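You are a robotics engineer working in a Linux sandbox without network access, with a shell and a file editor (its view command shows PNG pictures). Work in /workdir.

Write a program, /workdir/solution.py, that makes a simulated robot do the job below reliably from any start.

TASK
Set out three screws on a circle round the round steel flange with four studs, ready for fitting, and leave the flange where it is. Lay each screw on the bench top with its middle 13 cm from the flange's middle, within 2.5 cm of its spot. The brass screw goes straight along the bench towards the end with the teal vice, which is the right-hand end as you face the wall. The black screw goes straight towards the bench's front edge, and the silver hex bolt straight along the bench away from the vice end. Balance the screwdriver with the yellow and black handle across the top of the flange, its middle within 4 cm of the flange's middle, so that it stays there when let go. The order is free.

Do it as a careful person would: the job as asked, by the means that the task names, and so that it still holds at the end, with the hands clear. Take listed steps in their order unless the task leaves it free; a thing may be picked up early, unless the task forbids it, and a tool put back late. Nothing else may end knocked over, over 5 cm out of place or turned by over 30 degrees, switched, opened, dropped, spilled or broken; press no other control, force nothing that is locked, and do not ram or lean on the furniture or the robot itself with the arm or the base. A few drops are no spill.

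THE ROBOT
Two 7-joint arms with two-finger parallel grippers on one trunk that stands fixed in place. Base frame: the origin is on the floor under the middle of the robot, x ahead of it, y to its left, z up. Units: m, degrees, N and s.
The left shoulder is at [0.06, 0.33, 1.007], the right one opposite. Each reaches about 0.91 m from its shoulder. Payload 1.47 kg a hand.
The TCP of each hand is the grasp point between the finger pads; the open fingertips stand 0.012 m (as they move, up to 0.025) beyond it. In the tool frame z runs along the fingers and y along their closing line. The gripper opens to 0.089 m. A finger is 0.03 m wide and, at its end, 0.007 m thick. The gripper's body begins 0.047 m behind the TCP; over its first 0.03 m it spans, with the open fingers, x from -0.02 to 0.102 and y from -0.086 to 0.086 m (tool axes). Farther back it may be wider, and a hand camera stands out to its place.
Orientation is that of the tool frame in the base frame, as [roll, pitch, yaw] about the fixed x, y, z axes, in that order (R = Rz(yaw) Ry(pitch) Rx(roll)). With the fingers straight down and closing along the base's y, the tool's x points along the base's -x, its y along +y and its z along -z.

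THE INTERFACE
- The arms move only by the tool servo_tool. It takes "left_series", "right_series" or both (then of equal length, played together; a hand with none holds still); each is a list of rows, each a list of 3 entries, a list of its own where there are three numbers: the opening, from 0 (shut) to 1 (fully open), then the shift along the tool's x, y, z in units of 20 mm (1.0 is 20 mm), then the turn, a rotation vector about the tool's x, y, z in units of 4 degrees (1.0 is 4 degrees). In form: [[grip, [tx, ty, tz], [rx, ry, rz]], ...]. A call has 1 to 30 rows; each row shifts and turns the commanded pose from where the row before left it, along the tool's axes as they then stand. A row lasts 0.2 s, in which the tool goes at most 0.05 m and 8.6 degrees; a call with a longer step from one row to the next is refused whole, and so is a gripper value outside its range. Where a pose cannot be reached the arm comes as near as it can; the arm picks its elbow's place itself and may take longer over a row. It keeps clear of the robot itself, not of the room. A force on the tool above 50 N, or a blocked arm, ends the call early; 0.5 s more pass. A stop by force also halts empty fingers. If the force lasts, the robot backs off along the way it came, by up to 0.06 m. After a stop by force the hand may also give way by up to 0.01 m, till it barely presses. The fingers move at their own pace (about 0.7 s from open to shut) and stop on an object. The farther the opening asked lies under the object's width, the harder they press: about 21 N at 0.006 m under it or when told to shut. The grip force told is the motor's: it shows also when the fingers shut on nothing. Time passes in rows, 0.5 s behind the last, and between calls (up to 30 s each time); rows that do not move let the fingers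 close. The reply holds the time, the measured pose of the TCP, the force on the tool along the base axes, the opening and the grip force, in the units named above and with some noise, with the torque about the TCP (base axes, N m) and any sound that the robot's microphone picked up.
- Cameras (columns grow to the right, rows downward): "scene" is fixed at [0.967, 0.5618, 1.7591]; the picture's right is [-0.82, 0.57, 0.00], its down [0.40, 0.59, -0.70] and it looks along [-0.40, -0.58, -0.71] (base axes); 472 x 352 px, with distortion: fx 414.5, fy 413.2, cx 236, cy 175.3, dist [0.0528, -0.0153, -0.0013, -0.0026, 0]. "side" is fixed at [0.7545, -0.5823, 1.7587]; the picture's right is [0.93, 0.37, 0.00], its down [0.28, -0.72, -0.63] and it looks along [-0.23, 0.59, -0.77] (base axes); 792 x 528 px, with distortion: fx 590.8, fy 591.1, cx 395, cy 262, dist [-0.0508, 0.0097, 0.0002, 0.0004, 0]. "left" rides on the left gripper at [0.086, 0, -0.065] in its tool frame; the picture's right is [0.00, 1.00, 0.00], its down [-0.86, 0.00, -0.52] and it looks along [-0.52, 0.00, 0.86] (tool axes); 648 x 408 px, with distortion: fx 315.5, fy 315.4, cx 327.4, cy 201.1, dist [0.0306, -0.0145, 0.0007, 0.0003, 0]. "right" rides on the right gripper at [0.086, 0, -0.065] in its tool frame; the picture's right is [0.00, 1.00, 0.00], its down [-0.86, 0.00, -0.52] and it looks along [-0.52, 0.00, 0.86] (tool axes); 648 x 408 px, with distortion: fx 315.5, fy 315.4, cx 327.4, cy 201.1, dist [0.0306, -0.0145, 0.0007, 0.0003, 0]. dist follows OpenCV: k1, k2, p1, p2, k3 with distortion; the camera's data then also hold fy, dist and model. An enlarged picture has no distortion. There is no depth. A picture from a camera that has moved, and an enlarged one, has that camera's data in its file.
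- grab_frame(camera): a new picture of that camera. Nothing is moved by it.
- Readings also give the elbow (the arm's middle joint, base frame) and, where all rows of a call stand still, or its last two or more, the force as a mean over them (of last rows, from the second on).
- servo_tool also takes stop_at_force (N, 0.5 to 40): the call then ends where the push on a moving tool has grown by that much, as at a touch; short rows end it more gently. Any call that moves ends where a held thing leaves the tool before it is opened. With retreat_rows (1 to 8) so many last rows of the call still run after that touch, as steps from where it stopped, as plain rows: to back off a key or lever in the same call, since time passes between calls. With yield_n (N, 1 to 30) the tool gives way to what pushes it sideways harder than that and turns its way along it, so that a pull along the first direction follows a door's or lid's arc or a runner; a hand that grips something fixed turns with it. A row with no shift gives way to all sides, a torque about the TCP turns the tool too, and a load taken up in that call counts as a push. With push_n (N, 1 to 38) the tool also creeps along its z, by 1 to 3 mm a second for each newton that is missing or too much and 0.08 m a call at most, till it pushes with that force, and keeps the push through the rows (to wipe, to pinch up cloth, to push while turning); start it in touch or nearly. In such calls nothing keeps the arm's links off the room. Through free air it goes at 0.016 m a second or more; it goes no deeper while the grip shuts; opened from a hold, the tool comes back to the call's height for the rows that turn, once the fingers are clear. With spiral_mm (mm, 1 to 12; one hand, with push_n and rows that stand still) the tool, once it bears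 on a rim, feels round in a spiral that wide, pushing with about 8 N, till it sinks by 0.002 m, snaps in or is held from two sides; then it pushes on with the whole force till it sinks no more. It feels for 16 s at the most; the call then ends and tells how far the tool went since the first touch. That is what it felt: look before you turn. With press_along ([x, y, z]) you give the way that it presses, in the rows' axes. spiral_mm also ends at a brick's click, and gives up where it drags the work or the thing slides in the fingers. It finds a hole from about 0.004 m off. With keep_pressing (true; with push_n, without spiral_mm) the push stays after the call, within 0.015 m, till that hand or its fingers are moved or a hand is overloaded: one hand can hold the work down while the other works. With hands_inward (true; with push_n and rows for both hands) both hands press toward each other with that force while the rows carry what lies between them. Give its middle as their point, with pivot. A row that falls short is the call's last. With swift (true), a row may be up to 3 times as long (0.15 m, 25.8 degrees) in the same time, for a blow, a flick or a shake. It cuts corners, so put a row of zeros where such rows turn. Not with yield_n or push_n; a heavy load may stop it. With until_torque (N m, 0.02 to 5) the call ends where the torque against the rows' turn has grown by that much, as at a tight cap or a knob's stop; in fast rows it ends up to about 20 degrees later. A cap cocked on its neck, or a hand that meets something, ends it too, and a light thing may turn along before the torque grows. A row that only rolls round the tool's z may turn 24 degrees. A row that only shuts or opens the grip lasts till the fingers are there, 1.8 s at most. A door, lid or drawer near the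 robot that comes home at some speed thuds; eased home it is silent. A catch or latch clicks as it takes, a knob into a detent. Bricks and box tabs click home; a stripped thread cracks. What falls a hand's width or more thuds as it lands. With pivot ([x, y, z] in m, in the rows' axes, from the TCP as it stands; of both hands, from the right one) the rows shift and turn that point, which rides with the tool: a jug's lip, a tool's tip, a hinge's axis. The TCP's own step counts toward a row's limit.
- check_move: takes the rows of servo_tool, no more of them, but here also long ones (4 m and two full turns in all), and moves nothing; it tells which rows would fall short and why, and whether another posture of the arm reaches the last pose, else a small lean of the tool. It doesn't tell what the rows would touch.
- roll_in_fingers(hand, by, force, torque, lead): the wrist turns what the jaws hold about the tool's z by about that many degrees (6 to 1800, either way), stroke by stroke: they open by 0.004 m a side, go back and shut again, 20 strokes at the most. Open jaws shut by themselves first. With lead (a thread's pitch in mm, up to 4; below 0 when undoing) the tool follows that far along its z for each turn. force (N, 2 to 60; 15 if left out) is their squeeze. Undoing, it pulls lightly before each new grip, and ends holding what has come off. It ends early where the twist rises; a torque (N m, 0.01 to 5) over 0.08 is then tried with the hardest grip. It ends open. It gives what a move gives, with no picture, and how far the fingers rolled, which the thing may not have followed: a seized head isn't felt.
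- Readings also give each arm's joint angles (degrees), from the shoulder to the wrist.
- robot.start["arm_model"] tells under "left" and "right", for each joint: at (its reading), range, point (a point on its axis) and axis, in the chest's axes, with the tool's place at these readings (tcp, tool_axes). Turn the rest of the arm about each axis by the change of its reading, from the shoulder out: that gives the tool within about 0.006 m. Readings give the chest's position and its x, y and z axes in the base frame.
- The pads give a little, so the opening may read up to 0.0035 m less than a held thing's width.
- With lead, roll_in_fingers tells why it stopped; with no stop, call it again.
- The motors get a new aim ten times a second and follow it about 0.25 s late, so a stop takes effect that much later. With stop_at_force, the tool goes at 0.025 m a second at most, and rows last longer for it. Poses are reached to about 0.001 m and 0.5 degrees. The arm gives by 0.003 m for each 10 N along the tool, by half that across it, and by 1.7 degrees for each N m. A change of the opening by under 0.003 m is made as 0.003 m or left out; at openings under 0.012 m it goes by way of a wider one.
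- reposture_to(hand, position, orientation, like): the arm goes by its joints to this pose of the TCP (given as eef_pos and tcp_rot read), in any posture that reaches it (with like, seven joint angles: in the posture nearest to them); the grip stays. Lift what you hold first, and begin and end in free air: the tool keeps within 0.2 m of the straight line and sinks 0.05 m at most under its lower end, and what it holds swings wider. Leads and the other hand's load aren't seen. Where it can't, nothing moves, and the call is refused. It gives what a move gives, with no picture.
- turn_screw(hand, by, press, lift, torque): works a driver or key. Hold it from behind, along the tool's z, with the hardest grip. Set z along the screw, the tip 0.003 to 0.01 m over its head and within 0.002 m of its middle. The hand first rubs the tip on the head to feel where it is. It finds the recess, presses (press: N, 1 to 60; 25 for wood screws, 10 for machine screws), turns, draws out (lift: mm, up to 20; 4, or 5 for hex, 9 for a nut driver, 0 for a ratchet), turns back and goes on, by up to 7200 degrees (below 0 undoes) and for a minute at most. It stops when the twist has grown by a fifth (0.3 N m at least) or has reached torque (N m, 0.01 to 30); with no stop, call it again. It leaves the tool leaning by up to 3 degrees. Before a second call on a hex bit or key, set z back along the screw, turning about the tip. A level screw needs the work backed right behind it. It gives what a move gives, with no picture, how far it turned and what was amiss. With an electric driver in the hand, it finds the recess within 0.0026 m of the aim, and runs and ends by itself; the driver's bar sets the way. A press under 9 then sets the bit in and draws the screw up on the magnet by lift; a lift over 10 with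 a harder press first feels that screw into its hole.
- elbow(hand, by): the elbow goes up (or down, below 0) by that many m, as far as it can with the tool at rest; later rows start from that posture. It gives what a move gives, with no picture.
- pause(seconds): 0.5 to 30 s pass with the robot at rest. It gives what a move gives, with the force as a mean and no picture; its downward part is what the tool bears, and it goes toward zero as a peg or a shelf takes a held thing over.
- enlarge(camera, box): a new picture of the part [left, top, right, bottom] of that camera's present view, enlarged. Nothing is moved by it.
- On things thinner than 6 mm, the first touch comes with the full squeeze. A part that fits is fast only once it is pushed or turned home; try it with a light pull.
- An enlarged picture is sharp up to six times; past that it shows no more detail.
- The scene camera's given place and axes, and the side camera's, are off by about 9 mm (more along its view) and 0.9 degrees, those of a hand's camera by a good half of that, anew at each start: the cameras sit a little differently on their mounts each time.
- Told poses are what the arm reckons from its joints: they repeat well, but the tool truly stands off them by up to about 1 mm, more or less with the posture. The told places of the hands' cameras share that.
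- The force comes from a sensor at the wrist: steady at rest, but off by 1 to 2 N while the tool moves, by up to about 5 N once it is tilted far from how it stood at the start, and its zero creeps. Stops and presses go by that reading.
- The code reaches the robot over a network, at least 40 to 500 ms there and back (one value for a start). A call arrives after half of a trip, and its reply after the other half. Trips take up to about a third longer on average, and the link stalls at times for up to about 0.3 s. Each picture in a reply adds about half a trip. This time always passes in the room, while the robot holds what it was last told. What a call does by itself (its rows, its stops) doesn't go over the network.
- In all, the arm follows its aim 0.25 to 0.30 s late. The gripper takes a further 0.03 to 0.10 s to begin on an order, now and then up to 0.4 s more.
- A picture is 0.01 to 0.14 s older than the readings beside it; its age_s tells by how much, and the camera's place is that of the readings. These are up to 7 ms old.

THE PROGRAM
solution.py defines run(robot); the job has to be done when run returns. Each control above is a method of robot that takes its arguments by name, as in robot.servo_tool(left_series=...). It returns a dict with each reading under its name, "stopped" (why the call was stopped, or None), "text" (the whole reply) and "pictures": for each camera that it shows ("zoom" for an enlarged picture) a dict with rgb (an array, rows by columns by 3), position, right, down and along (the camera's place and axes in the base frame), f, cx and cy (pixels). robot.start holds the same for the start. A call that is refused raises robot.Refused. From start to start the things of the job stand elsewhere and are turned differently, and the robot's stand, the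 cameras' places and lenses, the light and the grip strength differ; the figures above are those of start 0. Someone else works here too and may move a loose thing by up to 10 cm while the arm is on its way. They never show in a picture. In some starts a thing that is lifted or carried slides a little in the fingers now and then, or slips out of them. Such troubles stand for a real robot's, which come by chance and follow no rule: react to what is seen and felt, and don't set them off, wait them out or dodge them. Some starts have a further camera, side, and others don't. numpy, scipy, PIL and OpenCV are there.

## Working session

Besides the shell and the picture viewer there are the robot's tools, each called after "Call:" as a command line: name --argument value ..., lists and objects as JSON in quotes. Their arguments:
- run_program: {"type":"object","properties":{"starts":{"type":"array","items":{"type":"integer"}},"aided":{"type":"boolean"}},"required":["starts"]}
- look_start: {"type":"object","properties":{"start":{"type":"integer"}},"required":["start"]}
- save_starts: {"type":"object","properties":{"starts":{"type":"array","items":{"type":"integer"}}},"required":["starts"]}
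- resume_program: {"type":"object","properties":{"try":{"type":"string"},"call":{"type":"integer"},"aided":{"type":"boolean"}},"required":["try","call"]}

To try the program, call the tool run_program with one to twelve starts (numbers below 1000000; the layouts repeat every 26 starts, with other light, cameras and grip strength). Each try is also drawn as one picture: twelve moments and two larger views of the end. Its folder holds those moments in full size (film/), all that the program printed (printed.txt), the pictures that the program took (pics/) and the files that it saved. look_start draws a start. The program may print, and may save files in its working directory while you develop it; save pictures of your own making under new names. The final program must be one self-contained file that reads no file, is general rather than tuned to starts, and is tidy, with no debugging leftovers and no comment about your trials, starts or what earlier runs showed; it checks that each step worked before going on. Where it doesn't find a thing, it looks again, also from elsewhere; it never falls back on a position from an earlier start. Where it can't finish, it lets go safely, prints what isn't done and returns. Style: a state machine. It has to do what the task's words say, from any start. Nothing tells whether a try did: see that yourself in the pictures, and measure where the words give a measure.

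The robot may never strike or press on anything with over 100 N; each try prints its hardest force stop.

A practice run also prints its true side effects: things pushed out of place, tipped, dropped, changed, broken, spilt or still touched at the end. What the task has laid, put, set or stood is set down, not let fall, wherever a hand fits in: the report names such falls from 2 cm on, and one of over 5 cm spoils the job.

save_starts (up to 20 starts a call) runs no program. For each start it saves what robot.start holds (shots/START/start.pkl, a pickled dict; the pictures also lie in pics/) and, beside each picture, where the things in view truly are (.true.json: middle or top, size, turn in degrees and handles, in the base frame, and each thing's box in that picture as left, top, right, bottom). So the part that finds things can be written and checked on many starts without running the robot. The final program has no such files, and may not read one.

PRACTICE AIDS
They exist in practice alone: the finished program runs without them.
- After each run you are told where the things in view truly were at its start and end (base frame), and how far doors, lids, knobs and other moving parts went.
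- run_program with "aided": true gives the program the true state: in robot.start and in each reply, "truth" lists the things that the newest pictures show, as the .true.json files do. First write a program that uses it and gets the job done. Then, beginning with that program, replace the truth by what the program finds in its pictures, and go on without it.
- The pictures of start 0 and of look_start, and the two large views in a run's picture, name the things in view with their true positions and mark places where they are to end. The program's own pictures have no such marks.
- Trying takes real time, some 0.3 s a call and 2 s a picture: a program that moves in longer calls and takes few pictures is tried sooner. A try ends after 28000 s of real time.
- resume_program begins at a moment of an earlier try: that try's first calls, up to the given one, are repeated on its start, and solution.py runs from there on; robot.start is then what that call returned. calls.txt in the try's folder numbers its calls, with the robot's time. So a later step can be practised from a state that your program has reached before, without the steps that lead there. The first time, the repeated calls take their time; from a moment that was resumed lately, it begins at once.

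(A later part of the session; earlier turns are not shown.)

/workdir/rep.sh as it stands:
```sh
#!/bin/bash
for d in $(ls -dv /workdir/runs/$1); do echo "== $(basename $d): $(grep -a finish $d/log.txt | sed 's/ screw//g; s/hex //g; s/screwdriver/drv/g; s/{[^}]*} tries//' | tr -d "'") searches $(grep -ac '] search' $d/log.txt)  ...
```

View /workdir/runs/010_start96/film.png

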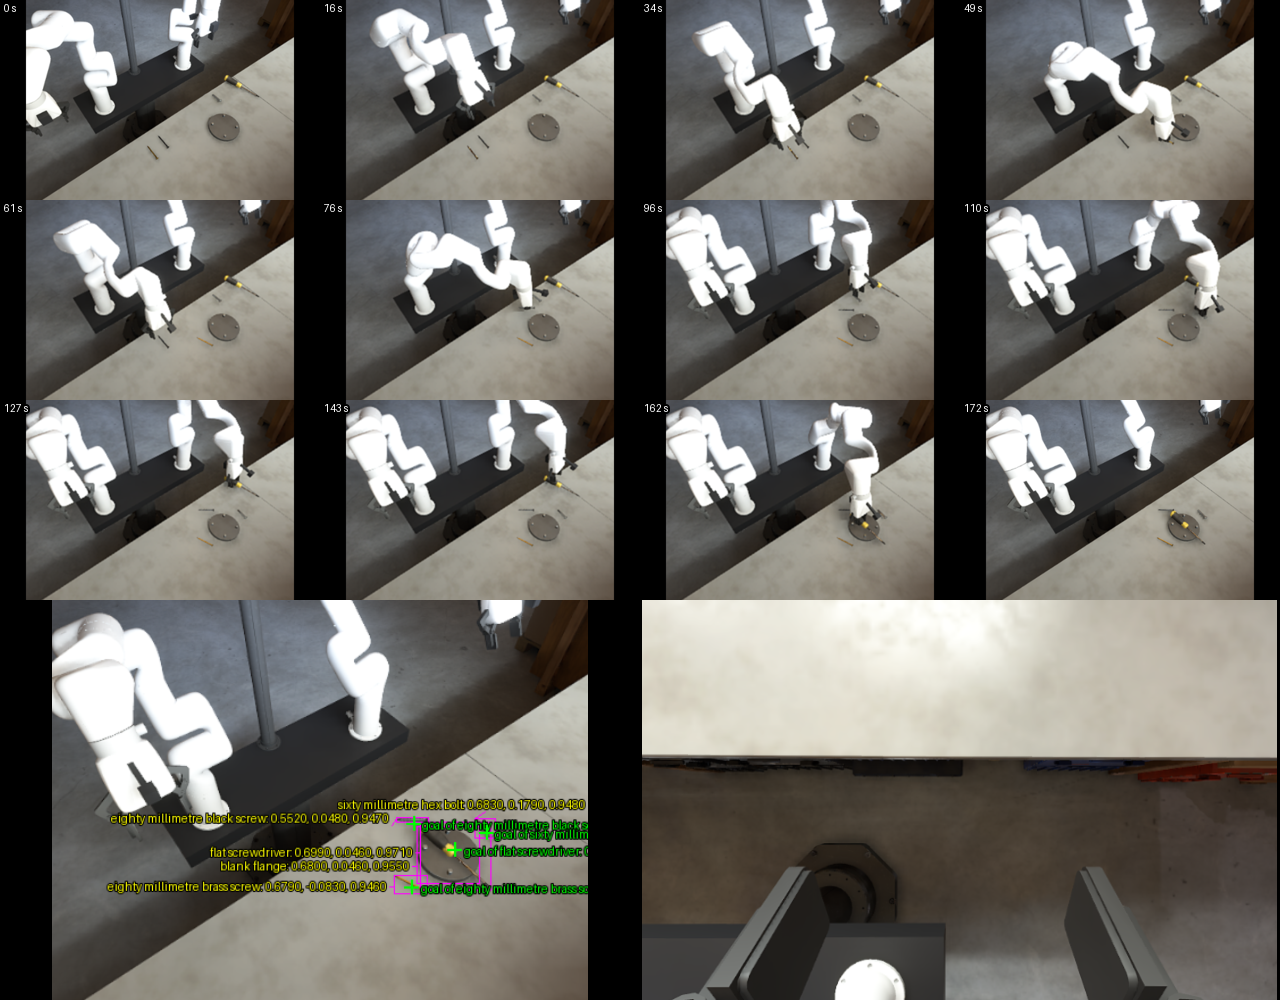

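```bash
cd /workdir; tail -32 runs/010_start96/log.txt | cut -c1-190; echo; grep -aA12 -B8 STOPPED runs/010_start92/log.txt | cut -c1-190
```

```text
    saw #58 from [0.66 0.05 1.24] 0.4s fla 0.682 0.046 0 (0.70) | bra 0.679 -0.085 -159 (1.19) | bla 0.552 0.045 -128 (1.14) | hex 0.682 0.172 -5 (1.16)
[115s #59] approach screwdriver left at -0.045 facing 0.0 tilt 15.0 roll 0.0 -> [0.696 0.046] 0 final True
[118s #60] aim 
    saw #61 from [0.57 0.32 1.12] 0.5s scr 0.557 0.317 12 (1.05)
    saw #62 from [0.57 0.32 1.12] 0.5s scr 0.556 0.317 12 (0.88)
[118s #62] grasp 
[130s #67] carry open 0.0336 h 0.042 z 0.9413
      STOPPED stopped in row 4 (left hand): the held thing left the tool; the commanded pose is now the measured one
[131s #68] withdraw open 0.0 dz 0.0413 at [0.558 0.316]
[132s #69] search flange
    saw #71 from [0.66 0.05 1.24] 0.4s fla 0.683 0.046 0 (0.71) | bra 0.680 -0.084 -159 (1.18) | bla 0.552 0.045 -128 (1.14) | hex 0.682 0.172 -6 (1.14)
[135s #71] search screwdriver
    saw #73 from [0.52 0.3  1.24] 0.8s scr 0.559 0.319 14 (0.88)
[139s #74] approach screwdriver left at -0.045 facing 0.0 tilt 15.0 roll 0.0 -> [0.697 0.046] 0 final True
[141s #75] aim 
    saw #76 from [0.57 0.32 1.12] 0.5s scr 0.555 0.319 14 (0.96)
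[141s #76] grasp 
[153s #81] carry open 0.0332 h 0.042 z 0.9413
      truth 154.9 servo screwdriver [0.557, 0.321, 0.955] -> [0.557, 0.321, 0.999] 15.0 0
      truth 158.0 servo screwdriver [0.557, 0.321, 0.999] -> [0.698, 0.046, 0.996] 1.0 1
[158s #83] set_down open 0.0332 h 0.042 z 0.9413
      truth 161.7 servo screwdriver [0.698, 0.046, 0.996] -> [0.699, 0.046, 0.971] 1.0 1
[162s #84] let_go open 0.0332 dz -0.0001 at [0.697 0.045]
[163s #85] withdraw open 0.0432 dz -0.0001 at [0.697 0.045]
[164s #86] search flange
    saw #88 from [0.66 0.05 1.24] 0.5s fla 0.682 0.046 0 (0.59) | bra 0.679 -0.084 -159 (1.19) | bla 0.552 0.045 -128 (1.03) | hex 0.682 0.172 -5 (1.17) | scr 0.701 0.045 1 (1.04)
[166s #88] review 
[166s #88] search flange
    saw #90 from [0.66 0.05 1.24] 0.5s fla 0.682 0.045 0 (0.60) | bra 0.680 -0.084 -159 (1.19) | bla 0.551 0.045 -128 (1.04) | hex 0.682 0.173 -5 (1.18) | scr 0.700 0.045 1 (1.06)
[168s #90] finish {'brass screw': 0.023, 'black screw': 0.0246, 'hex bolt': 0.0221, 'screwdriver': 0.0215} tries {'brass screw': 1, 'black screw': 1, 'hex bolt': 1, 'screwdriver': 2}
lowest elbow 1.2421
RESULT bra 1 bla 3 hex 4 scr 19 z 0.971

    saw #79 from [ 0.74 -0.11  1.25] 0.8s scr 0.785 -0.152 -86 (1.05)
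[152s #80] approach screwdriver right at 0.028 facing 180.0 tilt 15.0 roll -20.0 -> [ 0.663 -0.194] 196 final False
[158s #81] aim 
    saw #82 from [ 0.71 -0.06  1.14] 0.8s scr 0.779 -0.154 -87 (1.15)
    saw #83 from [ 0.71 -0.06  1.14] 0.8s scr 0.779 -0.154 -87 (1.15)
[158s #83] grasp 
[174s #90] carry open 0.0061 h 0.016 z 0.9394
      truth 175.2 servo screwdriver [0.782, -0.153, 0.956] -> [0.776, -0.153, 0.97] -86.0 1
      STOPPED stopped in row 7 (right hand): the held thing left the tool; the commanded pose is now the measured one
      truth 177.1 servo screwdriver [0.776, -0.153, 0.97] -> [0.752, -0.16, 0.955] -99.0 22
[177s #92] withdraw open 0.0 dz 0.0160 at [ 0.732 -0.165]
[178s #93] search flange
    saw #95 from [ 0.49 -0.59  1.26] 0.4s fla 0.491 -0.585 46 (0.79) | bra 0.402 -0.681 135 (1.18) | bla 0.400 -0.499 -174 (1.25) | hex 0.580 -0.494 169 (1.22)
[182s #95] search screwdriver
    saw #97 from [ 0.73 -0.13  1.25] 0.9s scr 0.756 -0.157 -96 (1.21)
[186s #98] approach screwdriver right at -0.045 facing 180.0 tilt 45.0 roll 0.0 -> [ 0.481 -0.575] 136 final True
[191s #99] aim 
    saw #100 from [ 0.76 -0.14  1.16] 1.0s scr 0.753 -0.155 -96 (1.25)
[191s #100] grasp 
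[203s #105] carry open 0.0337 h 0.042 z 0.9402
      truth 204.3 servo screwdriver [0.752, -0.16, 0.955] -> [0.752, -0.16, 0.997] -97.0 22
```

```bash
cd /workdir; for d in runs/007_* runs/008_* runs/009_* runs/010_*; do if grep -aq "left the tool" $d/log.txt; then echo "== $d"; grep -aB4 -A3 "left the tool" $d/log.txt | grep -aE "approach|carry|STOPPED|truth|withdraw" | cut -c1-170; fi; done
```

```text
== runs/007_start0
[191s #83] carry open 0.0323 h 0.042 z 0.9395
      STOPPED stopped in row 4 (left hand): the held thing left the tool; the commanded pose is now the measured one
[192s #84] withdraw open 0.0 dz 0.0424 at [0.513 0.289]
== runs/007_start14
[138s #73] carry open 0.006 h 0.016 z 0.9387
      truth 138.9 servo screwdriver [0.825, -0.129, 0.956] -> [0.816, -0.129, 0.971] -86.0 0
      STOPPED stopped in row 14 (right hand): the held thing left the tool; the commanded pose is now the measured one
      truth 142.3 servo screwdriver [0.816, -0.129, 0.971] -> [0.739, -0.174, 0.955] -133.0 0
[142s #75] withdraw open 0.0 dz 0.0164 at [ 0.699 -0.184]
== runs/008_start57
[162s #84] carry open 0.0331 h 0.042 z 0.9402
      truth 164.0 servo screwdriver [0.62, 0.364, 0.955] -> [0.619, 0.364, 0.997] -159.0 22
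      STOPPED stopped in row 5 (left hand): the held thing left the tool; the commanded pose is now the measured one
      truth 165.7 servo screwdriver [0.619, 0.364, 0.997] -> [0.641, 0.353, 0.955] -158.0 65
[166s #86] withdraw open 0.0 dz 0.0417 at [0.674 0.267]
== runs/008_start61
[95s #47] carry open 0.0331 h 0.026 z 0.9408
      truth 96.3 servo screwdriver [0.544, 0.193, 0.955] -> [0.544, 0.193, 0.982] 147.0 0
      STOPPED stopped in row 5 (left hand): the held thing left the tool; the commanded pose is now the measured one
      truth 97.9 servo screwdriver [0.544, 0.193, 0.982] -> [0.575, 0.218, 0.955] 156.0 22
[98s #49] withdraw open 0.0 dz 0.0256 at [0.616 0.257]
== runs/008_start62
[186s #84] carry open 0.0332 h 0.016 z 0.9405
      truth 187.1 servo screwdriver [0.754, 0.274, 0.955] -> [0.754, 0.273, 0.973] 155.0 0
      STOPPED stopped in row 4 (left hand): the held thing left the tool; the commanded pose is now the measured one
      truth 188.8 servo screwdriver [0.754, 0.273, 0.973] -> [0.722, 0.216, 0.948] 160.0 157
[189s #86] withdraw open 0.0 dz 0.0168 at [0.7   0.193]
== runs/008_start63
[185s #96] carry open 0.0333 h 0.042 z 0.9411
      STOPPED stopped in row 4 (right hand): the held thing left the tool; the commanded pose is now the measured one
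[186s #97] withdraw open 0.0 dz 0.0428 at [0.651 0.   ]
== runs/009_start66
[134s #71] carry open 0.006 h 0.016 z 0.9388
      truth 134.8 servo screwdriver [0.827, -0.129, 0.955] -> [0.817, -0.129, 0.972] -85.0 1
      STOPPED stopped in row 16 (right hand): the held thing left the tool; the commanded pose is now the measured one
      truth 138.6 servo screwdriver [0.817, -0.129, 0.972] -> [0.693, -0.165, 0.952] -138.0 101
[139s #73] withdraw open 0.0 dz 0.0164 at [ 0.672 -0.201]
== runs/009_start67
[137s #68] carry open 0.0329 h 0.042 z 0.9401
      STOPPED stopped in row 4 (left hand): the held thing left the tool; the commanded pose is now the measured one
[138s #69] withdraw open 0.0 dz 0.0424 at [0.495 0.556]
== runs/009_start75
[170s #86] carry open 0.0328 h 0.042 z 0.9403
      STOPPED stopped in row 4 (right hand): the held thing left the tool; the commanded pose is now the measured one
      truth 171.4 servo screwdriver [0.564, 0.108, 0.955] -> [0.486, 0.119, 0.955] 66.0 20
[171s #87] withdraw open 0.0 dz 0.0420 at [0.564 0.108]
      truth 172.6 servo screwdriver [0.486, 0.119, 0.955] -> [0.481, 0.121, 0.955] 65.0 0
== runs/010_start92
[174s #90] carry open 0.0061 h 0.016 z 0.9394
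      truth 175.2 servo screwdriver [0.782, -0.153, 0.956] -> [0.776, -0.153, 0.97] -86.0 1
      STOPPED stopped in row 7 (right hand): the held thing left the tool; the commanded pose is now the measured one
      truth 177.1 servo screwdriver [0.776, -0.153, 0.97] -> [0.752, -0.16, 0.955] -99.0 22
[177s #92] withdraw open 0.0 dz 0.0160 at [ 0.732 -0.165]
== runs/010_start96
[130s #67] carry open 0.0336 h 0.042 z 0.9413
      STOPPED stopped in row 4 (left hand): the held thing left the tool; the commanded pose is now the measured one
[131s #68] withdraw open 0.0 dz 0.0413 at [0.558 0.316]
```

Call:
run_program --starts '[105,106,107,108,109,110,112,114,115,116,117,119]' --aided true

```text
start 105: the program ran to its end; ended at 173 s after 81 calls; force stops 0; side effects: none; picture: runs/011_start105/film.png
truly, at the start (base frame, m): eighty millimetre brass screw middle [0.583, -0.319, 0.947], turned 180.0 degrees; window workbench top [0.8, 0.25, 0.94], turned 180.0 degrees; eighty millimetre black screw middle [0.611, -0.214, 0.947], turned 180.0 degrees; sixty millimetre hex bolt middle [0.583, 0.24, 0.948], turned 180.0 degrees; flat screwdriver middle [0.634, 0.479, 0.955], turned 14.0 degrees; blank flange middle [0.813, -0.015, 0.955], turned 180.0 degrees
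truly, at the end (base frame, m): eighty millimetre brass screw middle [0.816, -0.143, 0.946], turned -170.0 degrees; window workbench top [0.8, 0.25, 0.94], turned 180.0 degrees; eighty millimetre black screw middle [0.685, -0.015, 0.947], turned -130.0 degrees; sixty millimetre hex bolt middle [0.812, 0.116, 0.947], turned 161.0 degrees; flat screwdriver middle [0.826, -0.015, 0.971], turned 0.0 degrees; blank flange middle [0.813, -0.015, 0.955], turned 180.0 degrees

start 106: the program ran to its end; ended at 223 s after 108 calls; force stops 0; side effects: none; picture: runs/011_start106/film.png
truly, at the start (base frame, m): eighty millimetre brass screw middle [0.597, -0.343, 0.947], turned 180.0 degrees; window workbench top [0.8, 0.3, 0.94], turned 180.0 degrees; eighty millimetre black screw middle [0.567, -0.24, 0.947], turned 180.0 degrees; sixty millimetre hex bolt middle [0.578, 0.257, 0.948], turned 180.0 degrees; flat screwdriver middle [0.654, 0.511, 0.955], turned 124.0 degrees; blank flange middle [0.725, -0.162, 0.955], turned 180.0 degrees; vice handle middle [0.471, -0.87, 0.988], turned to 1920.0 degrees (shut 0.0, open 4800.0); vice jaw middle [0.547, -0.87, 1.024], slid to 0.032 (shut 0.0, open 0.08)
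truly, at the end (base frame, m): eighty millimetre brass screw middle [0.73, -0.296, 0.946], turned -180.0 degrees; window workbench top [0.8, 0.3, 0.94], turned 180.0 degrees; eighty millimetre black screw middle [0.599, -0.165, 0.947], turned -130.0 degrees; sixty millimetre hex bolt middle [0.729, -0.033, 0.948], turned 151.0 degrees; flat screwdriver middle [0.745, -0.162, 0.971], turned 2.0 degrees; blank flange middle [0.725, -0.162, 0.955], turned 180.0 degrees
truly, parts that move: vice handle turns from 0 (shut) to 4800 (open) degrees: 1920 at the start, 1920 to 1920 on the way, 1920 at the end; vice jaw slides from 0 (shut) to 80 (open) mm: 32 at the start, 32 to 32 on the way, 32 at the end

start 107: the program ran to its end; ended at 256 s after 110 calls; force stops 0; side effects: none; picture: runs/011_start107/film.png
truly, at the start (base frame, m): eighty millimetre brass screw middle [0.569, -0.357, 0.947], turned 180.0 degrees; window workbench top [0.8, 0.3, 0.94], turned 180.0 degrees; eighty millimetre black screw middle [0.549, -0.242, 0.947], turned 180.0 degrees; sixty millimetre hex bolt middle [0.531, 0.209, 0.948], turned 180.0 degrees; flat screwdriver middle [0.821, 0.279, 0.955], turned 5.0 degrees; blank flange middle [0.781, -0.218, 0.955], turned 180.0 degrees
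truly, at the end (base frame, m): eighty millimetre brass screw middle [0.783, -0.35, 0.947], turned 150.0 degrees; window workbench top [0.8, 0.3, 0.94], turned 180.0 degrees; eighty millimetre black screw middle [0.656, -0.22, 0.946], turned -130.0 degrees; sixty millimetre hex bolt middle [0.783, -0.089, 0.948], turned -160.0 degrees; flat screwdriver middle [0.799, -0.216, 0.971], turned 3.0 degrees; blank flange middle [0.781, -0.218, 0.955], turned 180.0 degrees

start 108: the program ran to its end; ended at 274 s after 138 calls; force stops 0; side effects: none; picture: runs/011_start108/film.png
truly, at the start (base frame, m): eighty millimetre brass screw middle [0.571, -0.421, 0.947], turned 180.0 degrees; window workbench top [0.8, 0.25, 0.94], turned 180.0 degrees; eighty millimetre black screw middle [0.55, -0.351, 0.947], turned 180.0 degrees; sixty millimetre hex bolt middle [0.576, 0.121, 0.948], turned 180.0 degrees; flat screwdriver middle [0.68, 0.37, 0.955], turned -144.0 degrees; blank flange middle [0.676, -0.147, 0.955], turned 180.0 degrees; vice handle middle [0.471, -0.92, 0.988], turned to 1920.0 degrees (shut 0.0, open 4800.0); vice jaw middle [0.547, -0.92, 1.024], slid to 0.032 (shut 0.0, open 0.08)
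truly, at the end (base frame, m): eighty millimetre brass screw middle [0.68, -0.281, 0.946], turned -179.0 degrees; window workbench top [0.8, 0.25, 0.94], turned 180.0 degrees; eighty millimetre black screw middle [0.538, -0.139, 0.946], turned -129.0 degrees; sixty millimetre hex bolt middle [0.676, -0.019, 0.948], turned 150.0 degrees; flat screwdriver middle [0.66, -0.149, 0.972], turned -179.0 degrees; blank flange middle [0.676, -0.147, 0.955], turned 180.0 degrees
truly, parts that move: vice handle turns from 0 (shut) to 4800 (open) degrees: 1920 at the start, 1920 to 1920 on the way, 1920 at the end; vice jaw slides from 0 (shut) to 80 (open) mm: 32 at the start, 32 to 32 on the way, 32 at the end

start 109: the program ran to its end; ended at 190 s after 84 calls; force stops 0; side effects: none; picture: runs/011_start109/film.png
truly, at the start (base frame, m): eighty millimetre brass screw middle [0.576, -0.337, 0.947], turned 180.0 degrees; window workbench top [0.8, 0.2, 0.94], turned 180.0 degrees; eighty millimetre black screw middle [0.557, -0.261, 0.947], turned 180.0 degrees; sixty millimetre hex bolt middle [0.584, 0.228, 0.948], turned 180.0 degrees; flat screwdriver middle [0.579, 0.295, 0.955], turned -165.0 degrees; blank flange middle [0.778, 0.101, 0.955], turned 180.0 degrees
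truly, at the end (base frame, m): eighty millimetre brass screw middle [0.781, -0.025, 0.946], turned -161.0 degrees; window workbench top [0.8, 0.2, 0.94], turned 180.0 degrees; eighty millimetre black screw middle [0.652, 0.106, 0.946], turned -131.0 degrees; sixty millimetre hex bolt middle [0.782, 0.233, 0.948], turned 171.0 degrees; flat screwdriver middle [0.766, 0.104, 0.971], turned 179.0 degrees; blank flange middle [0.778, 0.101, 0.955], turned 180.0 degrees

start 110: the program ran to its end; ended at 191 s after 98 calls; force stops 0; side effects: none; picture: runs/011_start110/film.png
truly, at the start (base frame, m): eighty millimetre brass screw middle [0.58, -0.27, 0.947], turned -180.0 degrees; window workbench top [0.8, 0.25, 0.94], turned -180.0 degrees; eighty millimetre black screw middle [0.55, -0.142, 0.947], turned -180.0 degrees; sixty millimetre hex bolt middle [0.531, 0.279, 0.948], turned -180.0 degrees; flat screwdriver middle [0.583, 0.413, 0.955], turned 117.0 degrees; blank flange middle [0.837, 0.017, 0.955], turned -180.0 degrees
truly, at the end (base frame, m): eighty millimetre brass screw middle [0.83, -0.115, 0.946], turned -159.0 degrees; window workbench top [0.8, 0.25, 0.94], turned -180.0 degrees; eighty millimetre black screw middle [0.707, 0.017, 0.947], turned -130.0 degrees; sixty millimetre hex bolt middle [0.841, 0.149, 0.948], turned 170.0 degrees; flat screwdriver middle [0.847, 0.019, 0.971], turned 1.0 degrees; blank flange middle [0.837, 0.017, 0.955], turned -180.0 degrees

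start 112: the program ran to its end; ended at 192 s after 98 calls; force stops 0; side effects: none; picture: runs/011_start112/film.png
truly, at the start (base frame, m): eighty millimetre brass screw middle [0.572, -0.33, 0.947], turned 180.0 degrees; window workbench top [0.8, 0.3, 0.94], turned 180.0 degrees; eighty millimetre black screw middle [0.551, -0.251, 0.947], turned 180.0 degrees; sixty millimetre hex bolt middle [0.574, 0.102, 0.948], turned 180.0 degrees; flat screwdriver middle [0.704, 0.291, 0.955], turned -86.0 degrees; blank flange middle [0.76, -0.094, 0.955], turned 180.0 degrees
truly, at the end (base frame, m): eighty millimetre brass screw middle [0.76, -0.222, 0.947], turned -170.0 degrees; window workbench top [0.8, 0.3, 0.94], turned 180.0 degrees; eighty millimetre black screw middle [0.633, -0.096, 0.946], turned -130.0 degrees; sixty millimetre hex bolt middle [0.764, 0.038, 0.948], turned 160.0 degrees; flat screwdriver middle [0.773, -0.092, 0.971], turned 2.0 degrees; blank flange middle [0.76, -0.094, 0.955], turned 180.0 degrees

start 114: the program ran to its end; ended at 235 s after 114 calls; force stops 0; side effects: none; picture: runs/011_start114/film.png
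truly, at the start (base frame, m): eighty millimetre brass screw middle [0.517, -0.368, 0.947], turned 180.0 degrees; window workbench top [0.75, 0.2, 0.94], turned 180.0 degrees; eighty millimetre black screw middle [0.502, -0.232, 0.947], turned 180.0 degrees; sixty millimetre hex bolt middle [0.514, 0.215, 0.948], turned 180.0 degrees; flat screwdriver middle [0.754, 0.274, 0.955], turned 155.0 degrees; blank flange middle [0.677, -0.181, 0.955], turned 180.0 degrees; vice handle middle [0.421, -0.97, 0.988], turned to 1920.0 degrees (shut 0.0, open 4800.0); vice jaw middle [0.497, -0.97, 1.024], slid to 0.032 (shut 0.0, open 0.08)
truly, at the end (base frame, m): eighty millimetre brass screw middle [0.677, -0.307, 0.946], turned 180.0 degrees; window workbench top [0.75, 0.2, 0.94], turned 180.0 degrees; eighty millimetre black screw middle [0.549, -0.181, 0.947], turned -130.0 degrees; sixty millimetre hex bolt middle [0.68, -0.049, 0.948], turned 150.0 degrees; flat screwdriver middle [0.665, -0.181, 0.971], turned -179.0 degrees; blank flange middle [0.677, -0.181, 0.955], turned 180.0 degrees
truly, parts that move: vice handle turns from 0 (shut) to 4800 (open) degrees: 1920 at the start, 1920 to 1920 on the way, 1920 at the end; vice jaw slides from 0 (shut) to 80 (open) mm: 32 at the start, 32 to 32 on the way, 32 at the end

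start 115: the program ran to its end; ended at 204 s after 108 calls; force stops 0; side effects: none; picture: runs/011_start115/film.png
truly, at the start (base frame, m): eighty millimetre brass screw middle [0.579, -0.423, 0.947], turned 180.0 degrees; window workbench top [0.8, 0.2, 0.94], turned 180.0 degrees; eighty millimetre black screw middle [0.563, -0.282, 0.947], turned 180.0 degrees; sixty millimetre hex bolt middle [0.584, 0.064, 0.948], turned 180.0 degrees; flat screwdriver middle [0.54, 0.272, 0.955], turned -85.0 degrees; blank flange middle [0.825, -0.197, 0.955], turned 180.0 degrees; vice handle middle [0.471, -0.97, 0.988], turned to 1920.0 degrees (shut 0.0, open 4800.0); vice jaw middle [0.547, -0.97, 1.024], slid to 0.032 (shut 0.0, open 0.08)
truly, at the end (base frame, m): eighty millimetre brass screw middle [0.824, -0.329, 0.947], turned 179.0 degrees; window workbench top [0.8, 0.2, 0.94], turned 180.0 degrees; eighty millimetre black screw middle [0.697, -0.195, 0.947], turned -130.0 degrees; sixty millimetre hex bolt middle [0.828, -0.066, 0.948], turned -160.0 degrees; flat screwdriver middle [0.843, -0.196, 0.971], turned 1.0 degrees; blank flange middle [0.825, -0.197, 0.955], turned 180.0 degrees
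truly, parts that move: vice handle turns from 0 (shut) to 4800 (open) degrees: 1920 at the start, 1920 to 1920 on the way, 1920 at the end; vice jaw slides from 0 (shut) to 80 (open) mm: 32 at the start, 32 to 32 on the way, 32 at the end

start 116: the program ran to its end; ended at 185 s after 89 calls; force stops 0; side effects: none; picture: runs/011_start116/film.png
truly, at the start (base frame, m): eighty millimetre brass screw middle [0.542, -0.339, 0.947], turned 180.0 degrees; window workbench top [0.75, 0.3, 0.94], turned 180.0 degrees; eighty millimetre black screw middle [0.502, -0.262, 0.947], turned 180.0 degrees; sixty millimetre hex bolt middle [0.523, 0.084, 0.948], turned 180.0 degrees; flat screwdriver middle [0.796, 0.284, 0.955], turned -57.0 degrees; blank flange middle [0.709, 0.01, 0.955], turned 180.0 degrees
truly, at the end (base frame, m): eighty millimetre brass screw middle [0.714, -0.118, 0.947], turned -160.0 degrees; window workbench top [0.75, 0.3, 0.94], turned 180.0 degrees; eighty millimetre black screw middle [0.582, 0.011, 0.946], turned -130.0 degrees; sixty millimetre hex bolt middle [0.706, 0.14, 0.948], turned 160.0 degrees; flat screwdriver middle [0.723, 0.01, 0.971], turned -2.0 degrees; blank flange middle [0.709, 0.01, 0.955], turned 180.0 degrees; vice jaw middle [0.497, -0.87, 1.024], slid to 0.032 (shut 0.0, open 0.08); vice handle middle [0.421, -0.87, 0.988], turned to 1920.0 degrees (shut 0.0, open 4800.0)
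truly, parts that move: vice jaw slides from 0 (shut) to 80 (open) mm: 32 at the start, 32 to 32 on the way, 32 at the end; vice handle turns from 0 (shut) to 4800 (open) degrees: 1920 at the start, 1920 to 1920 on the way, 1920 at the end

start 117: the program ran to its end; ended at 186 s after 79 calls; force stops 0; side effects: none; picture: runs/011_start117/film.png
truly, at the start (base frame, m): eighty millimetre brass screw middle [0.641, -0.255, 0.947], turned 180.0 degrees; window workbench top [0.85, 0.25, 0.94], turned 180.0 degrees; eighty millimetre black screw middle [0.629, -0.114, 0.947], turned 180.0 degrees; sixty millimetre hex bolt middle [0.617, 0.347, 0.948], turned 180.0 degrees; flat screwdriver middle [0.721, 0.577, 0.955], turned 160.0 degrees; blank flange middle [0.703, 0.164, 0.955], turned 180.0 degrees
truly, at the end (base frame, m): eighty millimetre brass screw middle [0.707, 0.035, 0.946], turned -151.0 degrees; window workbench top [0.85, 0.25, 0.94], turned 180.0 degrees; eighty millimetre black screw middle [0.574, 0.164, 0.946], turned -131.0 degrees; sixty millimetre hex bolt middle [0.703, 0.293, 0.948], turned -180.0 degrees; flat screwdriver middle [0.692, 0.162, 0.971], turned -179.0 degrees; blank flange middle [0.703, 0.164, 0.955], turned 180.0 degrees

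start 119: the program ran to its end; ended at 151 s after 77 calls; force stops 0; side effects: none; picture: runs/011_start119/film.png
truly, at the start (base frame, m): eighty millimetre brass screw middle [0.51, -0.243, 0.947], turned 180.0 degrees; window workbench top [0.75, 0.25, 0.94], turned 180.0 degrees; eighty millimetre black screw middle [0.514, -0.13, 0.947], turned 180.0 degrees; sixty millimetre hex bolt middle [0.535, 0.329, 0.948], turned 180.0 degrees; flat screwdriver middle [0.5, 0.554, 0.955], turned -176.0 degrees; blank flange middle [0.747, 0.262, 0.955], turned 180.0 degrees
truly, at the end (base frame, m): eighty millimetre brass screw middle [0.745, 0.13, 0.947], turned -150.0 degrees; window workbench top [0.75, 0.25, 0.94], turned 180.0 degrees; eighty millimetre black screw middle [0.617, 0.261, 0.947], turned 130.0 degrees; sixty millimetre hex bolt middle [0.745, 0.394, 0.948], turned -170.0 degrees; flat screwdriver middle [0.735, 0.264, 0.971], turned -180.0 degrees; blank flange middle [0.747, 0.262, 0.955], turned 180.0 degrees
```

```bash
cd /workdir; ./rep.sh '011_*'
```

```text
== 011_start105: [168s #80] finish  {brass: 1, black: 1, bolt: 1, drv: 2} searches 7 RESULT bra 4 bla 2 hex 1 scr 13 z 0.971
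      WRONG find_bench hex bolt [0.574 0.231] 176 0.81 [0.583, 0.24, 0.948] 180.0
      WRONG find_bench screwdriver [0.519 0.451] -166 0.98 [0.634, 0.479, 0.955] 14.0
== 011_start106: [219s #107] finish  {brass: 1, black: 1, bolt: 1, drv: 3} searches 10 RESULT bra 6 bla 5 hex 4 scr 20 z 0.971
== 011_start107: [252s #109] finish  {brass: 1, black: 1, bolt: 1, drv: 3} searches 9 RESULT bra 3 bla 5 hex 2 scr 18 z 0.971
      WRONG search screwdriver [0.698 0.022] -4 1.11 [0.699, 0.034, 0.955] 0.0
      STOPPED stopped in row 4 (right hand): the held thing left the tool; the commanded pose is now the measured one
== 011_start108: [270s #137] finish  {brass: 1, black: 2, bolt: 1, drv: 4} searches 13 RESULT bra 6 bla 11 hex 2 scr 16 z 0.972
      WRONG find_bench hex bolt [0.576 0.108] -1 1.16 [0.576, 0.121, 0.948] 180.0
      STOPPED stopped in row 5 (left hand): the held thing left the tool; the commanded pose is now the measured one
      STOPPED stopped in row 12 (left hand): the held thing left the tool; the commanded pose is now the measured one
      WRONG search flange [ 0.673 -0.133] 0 0.71 [0.676, -0.147, 0.955] 180.0
      STOPPED stopped in row 1 (right hand): the held thing left the tool; the commanded pose is now the measured one
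== 011_start109: [185s #83] finish  {brass: 1, black: 1, bolt: 1, drv: 2} searches 7 RESULT bra 5 bla 6 hex 4 scr 12 z 0.971
== 011_start110: [187s #97] finish  {brass: 1, black: 1, bolt: 1, drv: 2} searches 8 RESULT bra 7 bla 0 hex 4 scr 10 z 0.971
      check: left hand would fall short: row 4 (row 4: the arm is stretched; short by 0.025 m and 13.0 degrees; another posture of the arm reaches the
      check: left hand would fall short: row 4 (row 4: the arm is stretched; short by 0.006 m and 3.0 degrees; another posture of the arm reaches the 
      check: left hand would fall short: row 4 (row 4: the arm is stretched; short by 0.025 m and 13.0 degrees; another posture of the arm reaches the
== 011_start112: [188s #97] finish  {brass: 1, black: 1, bolt: 1, drv: 2} searches 8 RESULT bra 2 bla 4 hex 4 scr 13 z 0.971
      check: left hand would fall short: row 2 (row 2: the arm is stretched; short by 0.01 m and 1.0 degrees; another posture of the arm reaches the l
      check: left hand would fall short: row 2 (row 2: the arm is stretched; short by 0.01 m and 1.0 degrees; another posture of the arm reaches the l
      check: left hand would fall short: row 2 (row 2: the arm is stretched; short by 0.01 m and 1.0 degrees; another posture of the arm reaches the l
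== 011_start114: [232s #113] finish  {brass: 1, black: 1, bolt: 1, drv: 3} searches 10 RESULT bra 4 bla 2 hex 4 scr 12 z 0.971
== 011_start115: [200s #107] finish  {brass: 1, black: 1, bolt: 1, drv: 3} searches 10 RESULT bra 2 bla 3 hex 3 scr 18 z 0.971
      WRONG find_bench hex bolt [0.58  0.061] 12 0.85 [0.584, 0.064, 0.948] 180.0
      STOPPED stopped in row 4 (right hand): the held thing left the tool; the commanded pose is now the measured one
== 011_start116: [180s #88] finish  {brass: 1, black: 1, bolt: 1, drv: 2} searches 8 RESULT bra 5 bla 3 hex 3 scr 14 z 0.971
      STOPPED stopped in row 4 (left hand): the held thing left the tool; the commanded pose is now the measured one
== 011_start117: [182s #78] finish  {brass: 1, black: 1, bolt: 1, drv: 1} searches 7 RESULT bra 4 bla 1 hex 1 scr 11 z 0.971
== 011_start119: [148s #76] finish  {brass: 1, black: 1, bolt: 1, drv: 1} searches 6 RESULT bra 3 bla 1 hex 3 scr 12 z 0.971
```

```bash
cd /workdir; grep -avE "^\[.*(aim|grasp) " runs/011_start108/log.txt | cut -c1-185 | sed -n '8,110p'
```

```text
    Bench(z=np.float64(0.9395435085714289), angle=np.float64(0.0), edge=np.float64(0.47200000000000003)) [(array([0.0003, 0.0001, 0.0007]), np.float64(0.51)), (array([ 0.0002, -0.0045, 
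[18s #8] search flange
    saw #10 from [ 0.69 -0.15  1.25] 0.6s fla 0.677 -0.150 0 (0.82) | hex 0.578 0.115 4 (0.97)
[27s #11] approach brass screw right at 0.0 facing 180.0 tilt 15.0 roll 0.0 -> [ 0.677 -0.28 ] 180 final True
    saw #13 from [ 0.63 -0.43  1.13] 0.6s bra 0.570 -0.423 -180 (1.10)
      truth 44.4 servo brass screw [0.571, -0.421, 0.947] -> [0.571, -0.426, 0.946] -179.0 30
[44s #18] carry open 0.0072 h 0.026 z 0.9407
      truth 45.8 servo brass screw [0.571, -0.426, 0.946] -> [0.571, -0.425, 0.973] -179.0 30
      truth 48.1 servo brass screw [0.571, -0.425, 0.973] -> [0.68, -0.28, 0.972] -179.0 29
[48s #20] set_down open 0.0072 h 0.026 z 0.9407
      truth 52.1 servo brass screw [0.68, -0.28, 0.972] -> [0.68, -0.281, 0.946] -179.0 30
[52s #21] let_go open 0.0072 dz -0.0005 at [ 0.678 -0.28 ]
[54s #22] withdraw open 0.0167 dz -0.0006 at [ 0.678 -0.28 ]
[55s #23] search flange
    saw #25 from [ 0.69 -0.15  1.25] 0.5s fla 0.677 -0.149 0 (0.80) | bra 0.680 -0.282 179 (1.20) | hex 0.579 0.113 3 (0.93)
[57s #26] approach black screw right at 0.0 facing 180.0 tilt 15.0 roll 0.0 -> [ 0.547 -0.149] 230 final True
    saw #28 from [ 0.61 -0.36  1.13] 0.5s bla 0.550 -0.353 -180 (1.12)
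[72s #33] carry open 0.0072 h 0.016 z 0.9407
      truth 73.4 servo black screw [0.55, -0.353, 0.947] -> [0.55, -0.353, 0.963] -179.0 6
      truth 76.5 servo black screw [0.55, -0.353, 0.963] -> [0.547, -0.148, 0.963] -129.0 6
[76s #35] set_down open 0.0072 h 0.016 z 0.9407
      truth 79.5 servo black screw [0.547, -0.148, 0.963] -> [0.546, -0.149, 0.947] -129.0 6
[80s #36] let_go open 0.0072 dz 0.0003 at [ 0.546 -0.149]
[81s #37] withdraw open 0.0167 dz 0.0003 at [ 0.546 -0.149]
[82s #38] search flange
    saw #40 from [ 0.69 -0.15  1.25] 0.4s fla 0.676 -0.150 0 (0.81) | bra 0.679 -0.282 179 (1.18) | bla 0.549 -0.153 -130 (1.20) | hex 0.578 0.114 4 (0.94)
[89s #42] approach hex bolt left at 0.0 facing 0.0 tilt 20.0 roll 0.0 -> [ 0.676 -0.02 ] 330 final True
    saw #44 from [0.62 0.12 1.14] 0.3s hex 0.577 0.123 0 (0.96)
    saw #45 from [0.62 0.12 1.14] 0.4s hex 0.577 0.123 0 (0.96)
[106s #50] carry open 0.0091 h 0.016 z 0.9402
      truth 107.2 servo re hex bolt [0.576, 0.12, 0.948] -> [0.576, 0.12, 0.964] -180.0 2
      truth 109.6 servo re hex bolt [0.576, 0.12, 0.964] -> [0.676, -0.02, 0.963] 150.0 2
[110s #52] set_down open 0.0091 h 0.016 z 0.9402
      truth 112.7 servo re hex bolt [0.676, -0.02, 0.963] -> [0.676, -0.019, 0.948] 150.0 2
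[113s #53] let_go open 0.0091 dz 0.0001 at [ 0.677 -0.019]
[114s #54] withdraw open 0.0194 dz 0.0001 at [ 0.677 -0.019]
[115s #55] search flange
    saw #57 from [ 0.64 -0.12  1.25] 0.6s fla 0.677 -0.147 0 (0.70) | bra 0.681 -0.278 179 (1.21) | hex 0.675 -0.022 -26 (1.10)
[118s #58] approach screwdriver left at -0.045 facing 180.0 tilt 50.0 roll 0.0 -> [ 0.663 -0.147] 180 final True
    saw #60 from [0.69 0.38 1.15] 0.9s scr 0.682 0.373 -144 (1.22)
[136s #65] carry open 0.0334 h 0.042 z 0.9398
      truth 137.5 servo screwdriver [0.68, 0.37, 0.955] -> [0.68, 0.369, 0.997] -143.0 1
      STOPPED stopped in row 5 (left hand): the held thing left the tool; the commanded pose is now the measured one
      truth 139.1 servo screwdriver [0.68, 0.369, 0.997] -> [0.679, 0.336, 0.955] -143.0 22
[139s #67] withdraw open 0.0 dz 0.0420 at [0.676 0.258]
[140s #68] search flange
    saw #70 from [ 0.64 -0.12  1.24] 0.6s fla 0.677 -0.146 0 (0.72) | bra 0.680 -0.278 179 (1.20) | hex 0.673 -0.022 -26 (1.11)
[144s #70] search screwdriver
    saw #72 from [0.72 0.28 1.25] 0.8s scr 0.681 0.336 -140 (1.33)
[148s #73] approach screwdriver left at -0.045 facing 180.0 tilt 50.0 roll 0.0 -> [ 0.663 -0.146] 180 final True
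    saw #75 from [0.68 0.34 1.15] 0.7s scr 0.682 0.339 -142 (1.32)
[166s #80] carry open 0.0334 h 0.042 z 0.9398
      truth 167.9 servo screwdriver [0.679, 0.336, 0.955] -> [0.679, 0.336, 0.998] -141.0 22
      STOPPED stopped in row 12 (left hand): the held thing left the tool; the commanded pose is now the measured one
      truth 171.3 servo screwdriver [0.679, 0.336, 0.998] -> [0.682, 0.051, 0.955] 173.0 1
[171s #82] withdraw open 0.0 dz 0.0421 at [0.669 0.067]
[173s #83] search flange
    saw #85 from [ 0.64 -0.12  1.24] 0.6s fla 0.677 -0.146 0 (0.76) | bra 0.681 -0.278 179 (1.21) | hex 0.673 -0.022 -27 (1.13)
[176s #85] search screwdriver
      WRONG search flange [ 0.673 -0.133] 0 0.71 [0.676, -0.147, 0.955] 180.0
    saw #87 from [0.69 0.09 1.25] 0.6s fla 0.673 -0.133 0 (0.71) | hex 0.676 -0.013 -29 (0.97) | scr 0.684 0.053 172 (1.40)
[184s #89] approach black screw right at 0.0 facing 180.0 tilt 15.0 roll 0.0 -> [ 0.543 -0.133] 230 final True
    saw #91 from [ 0.59 -0.11  1.13] 0.5s bla 0.552 -0.145 -130 (1.24)
    saw #92 from [ 0.59 -0.11  1.13] 0.5s bla 0.553 -0.145 -130 (1.23)
[201s #97] carry open 0.0072 h 0.016 z 0.9408
      truth 201.9 servo black screw [0.548, -0.15, 0.947] -> [0.548, -0.15, 0.962] -129.0 29
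      truth 203.0 servo black screw [0.548, -0.15, 0.962] -> [0.538, -0.139, 0.962] -129.0 29
[203s #99] set_down open 0.0072 h 0.016 z 0.9408
      truth 205.9 servo black screw [0.538, -0.139, 0.962] -> [0.538, -0.139, 0.947] -129.0 29
[206s #100] let_go open 0.0072 dz 0.0003 at [ 0.543 -0.133]
[207s #101] withdraw open 0.0167 dz 0.0003 at [ 0.543 -0.133]
[209s #102] search flange
    saw #104 from [ 0.68 -0.13  1.25] 0.5s fla 0.677 -0.149 0 (0.79) | bra 0.680 -0.282 179 (1.18) | bla 0.538 -0.142 -128 (1.18) | hex 0.675 -0.026 -26 (1.06)
[211s #105] approach screwdriver right at -0.045 facing 180.0 tilt 40.0 roll 0.0 -> [ 0.663 -0.149] 180 final True
    saw #107 from [0.72 0.05 1.15] 0.7s scr 0.684 0.048 172 (1.27)
    saw #108 from [0.72 0.05 1.15] 0.7s scr 0.684 0.048 172 (1.25)
[228s #113] carry open 0.0334 h 0.042 z 0.9404
      truth 229.2 servo screwdriver [0.682, 0.051, 0.955] -> [0.686, 0.024, 0.955] 166.0 46
      STOPPED stopped in row 1 (right hand): the held thing left the tool; the commanded pose is now the measured one
[230s #115] withdraw open 0.0 dz 0.0418 at [0.685 0.048]
[231s #116] search flange
    saw #118 from [ 0.69 -0.15  1.25] 0.4s fla 0.676 -0.149 0 (0.84) | bra 0.679 -0.282 179 (1.16) | bla 0.538 -0.142 -128 (1.19) | hex 0.676 -0.028 -28 (1.07)
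[234s #118] search screwdriver
    saw #120 from [0.69 0.02 1.25] 0.6s hex 0.676 -0.020 -31 (1.04) | scr 0.689 0.026 164 (1.44)
[238s #121] approach screwdriver right at -0.045 facing 180.0 tilt 40.0 roll 0.0 -> [ 0.662 -0.149] 180 final True
    saw #123 from [0.73 0.01 1.15] 0.4s hex 0.676 -0.020 -33 (0.75) | scr 0.689 0.026 164 (1.26)
[254s #128] carry open 0.0334 h 0.042 z 0.9402
      truth 255.5 servo screwdriver [0.686, 0.025, 0.956] -> [0.687, 0.025, 0.997] 165.0 44
      truth 258.4 servo screwdriver [0.687, 0.025, 0.997] -> [0.66, -0.149, 0.997] -179.0 44
[258s #130] set_down open 0.0334 h 0.042 z 0.9402
      truth 262.2 servo screwdriver [0.66, -0.149, 0.997] -> [0.66, -0.149, 0.972] -179.0 44
[262s #131] let_go open 0.0334 dz 0.0003 at [ 0.662 -0.148]
[264s #132] withdraw open 0.0441 dz 0.0002 at [ 0.662 -0.15 ]
[266s #133] search flange
    saw #135 from [ 0.69 -0.15  1.25] 0.4s fla 0.677 -0.149 0 (0.69) | bra 0.680 -0.282 179 (1.16) | bla 0.538 -0.142 -128 (1.13) | hex 0.675 -0.027 -28 (1.08) | scr 0.661 -0.148 179 (1
[268s #135] review 
[268s #135] search flange
    saw #137 from [ 0.69 -0.15  1.25] 0.4s fla 0.677 -0.149 0 (0.70) | bra 0.680 -0.282 179 (1.16) | bla 0.538 -0.142 -130 (1.14) | hex 0.675 -0.027 -27 (1.07) | scr 0.661 -0.149 179 (1
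[270s #137] finish {'brass screw': 0.0212, 'black screw': 0.0136, 'hex bolt': 0.0169, 'screwdriver': 0.0234} tries {'brass screw': 1, 'black screw': 2, 'hex bolt': 1, 'screwdriver': 4}
lowest elbow 1.1919
RESULT bra 6 bla 11 hex 2 scr 16 z 0.972
```

```bash
cd /workdir; for s in 105 106 109 114; do echo == $s; grep -aE "approach screwd|truth.*screwdriver|carry open 0.03|let_go open 0.03|withdraw open 0.0[46]" runs/011_start$s/log.txt | cut -c1-150; done
```

```text
== 105
[124s #59] approach screwdriver left at -0.045 facing 180.0 tilt 15.0 roll 0.0 -> [ 0.568 -0.017] 90 final False
[133s #64] approach screwdriver left at -0.045 facing 0.0 tilt 45.0 roll 0.0 -> [ 0.829 -0.015] 0 final True
[149s #71] carry open 0.0328 h 0.042 z 0.9403
      truth 151.0 servo screwdriver [0.635, 0.479, 0.955] -> [0.635, 0.479, 0.997] 14.0 0
      truth 155.9 servo screwdriver [0.635, 0.479, 0.997] -> [0.826, -0.015, 0.999] 0.0 0
      truth 159.9 servo screwdriver [0.826, -0.015, 0.999] -> [0.826, -0.015, 0.971] 0.0 0
[160s #74] let_go open 0.0328 dz 0.0004 at [ 0.829 -0.015]
[161s #75] withdraw open 0.0423 dz 0.0004 at [ 0.829 -0.015]
== 106
[122s #60] approach screwdriver left at -0.045 facing 180.0 tilt 20.0 roll 0.0 -> [0.612 0.037] 90 final False
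      truth 127.3 servo screwdriver [0.654, 0.511, 0.955] -> [0.661, 0.6, 0.955] 120.0 0
[133s #65] withdraw open 0.06 dz 0.0035 at [0.654 0.511]
[147s #73] approach screwdriver left at -0.045 facing 180.0 tilt 30.0 roll 0.0 -> [0.612 0.037] 90 final False
[164s #80] carry open 0.0333 h 0.016 z 0.9405
      truth 165.8 servo screwdriver [0.66, 0.601, 0.955] -> [0.66, 0.601, 0.971] 120.0 0
      truth 171.2 servo screwdriver [0.66, 0.601, 0.971] -> [0.614, 0.037, 0.973] 90.0 1
      truth 173.9 servo screwdriver [0.614, 0.037, 0.973] -> [0.613, 0.037, 0.955] 90.0 1
[174s #83] let_go open 0.0333 dz -0.0001 at [0.613 0.037]
[175s #84] withdraw open 0.0432 dz -0.0001 at [0.613 0.037]
[186s #91] approach screwdriver right at -0.045 facing 0.0 tilt 15.0 roll 0.0 -> [ 0.743 -0.165] 0 final True
[202s #98] carry open 0.0333 h 0.042 z 0.9407
      truth 204.1 servo screwdriver [0.613, 0.037, 0.955] -> [0.613, 0.037, 0.998] 92.0 1
      truth 208.7 servo screwdriver [0.613, 0.037, 0.998] -> [0.745, -0.162, 0.997] 2.0 1
      truth 212.6 servo screwdriver [0.745, -0.162, 0.997] -> [0.745, -0.162, 0.971] 2.0 1
[213s #101] let_go open 0.0333 dz 0.0003 at [ 0.743 -0.165]
[214s #102] withdraw open 0.0432 dz 0.0002 at [ 0.743 -0.165]
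== 109
      truth 121.6 servo screwdriver [0.579, 0.295, 0.955] -> [0.589, 0.366, 0.955] -164.0 0
[144s #62] approach screwdriver left at -0.045 facing 180.0 tilt 40.0 roll 0.0 -> [0.768 0.103] 180 final True
[152s #67] approach screwdriver left at -0.045 facing 180.0 tilt 40.0 roll 0.0 -> [0.768 0.103] 180 final True
[168s #74] carry open 0.0332 h 0.042 z 0.9400
      truth 169.8 servo screwdriver [0.589, 0.366, 0.955] -> [0.589, 0.365, 0.998] -165.0 0
      truth 173.5 servo screwdriver [0.589, 0.365, 0.998] -> [0.766, 0.103, 0.998] 179.0 1
      truth 177.8 servo screwdriver [0.766, 0.103, 0.998] -> [0.766, 0.104, 0.972] 179.0 1
[178s #77] let_go open 0.0332 dz -0.0002 at [0.768 0.104]
[179s #78] withdraw open 0.0437 dz -0.0002 at [0.768 0.104]
== 114
[140s #65] approach screwdriver left at -0.045 facing 180.0 tilt 30.0 roll 0.0 -> [0.604 0.07 ] 180 final False
[156s #72] carry open 0.0333 h 0.016 z 0.9407
      truth 156.8 servo screwdriver [0.754, 0.274, 0.955] -> [0.754, 0.275, 0.972] 155.0 0
      truth 159.8 servo screwdriver [0.754, 0.275, 0.972] -> [0.604, 0.071, 0.971] 180.0 0
      truth 162.7 servo screwdriver [0.604, 0.071, 0.971] -> [0.604, 0.071, 0.955] 180.0 0
[163s #75] let_go open 0.0333 dz -0.0001 at [0.603 0.07 ]
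[164s #76] withdraw open 0.043 dz -0.0001 at [0.603 0.07 ]
[173s #81] approach screwdriver right at -0.045 facing 180.0 tilt 25.0 roll 0.0 -> [ 0.665 -0.18 ] 180 final True
      truth 181.3 servo screwdriver [0.604, 0.071, 0.955] -> [0.686, 0.025, 0.955] -179.0 0
[199s #96] approach screwdriver right at -0.045 facing 180.0 tilt 35.0 roll 0.0 -> [ 0.666 -0.18 ] 180 final True
[216s #104] carry open 0.0333 h 0.042 z 0.9406
      truth 218.1 servo screwdriver [0.686, 0.026, 0.955] -> [0.687, 0.025, 0.998] -178.0 1
      truth 220.8 servo screwdriver [0.687, 0.025, 0.998] -> [0.664, -0.181, 0.997] -179.0 1
      truth 224.8 servo screwdriver [0.664, -0.181, 0.997] -> [0.665, -0.181, 0.972] -179.0 1
[225s #107] let_go open 0.0333 dz -0.0003 at [ 0.666 -0.18 ]
[226s #108] withdraw open 0.043 dz -0.0003 at [ 0.666 -0.18 ]
```

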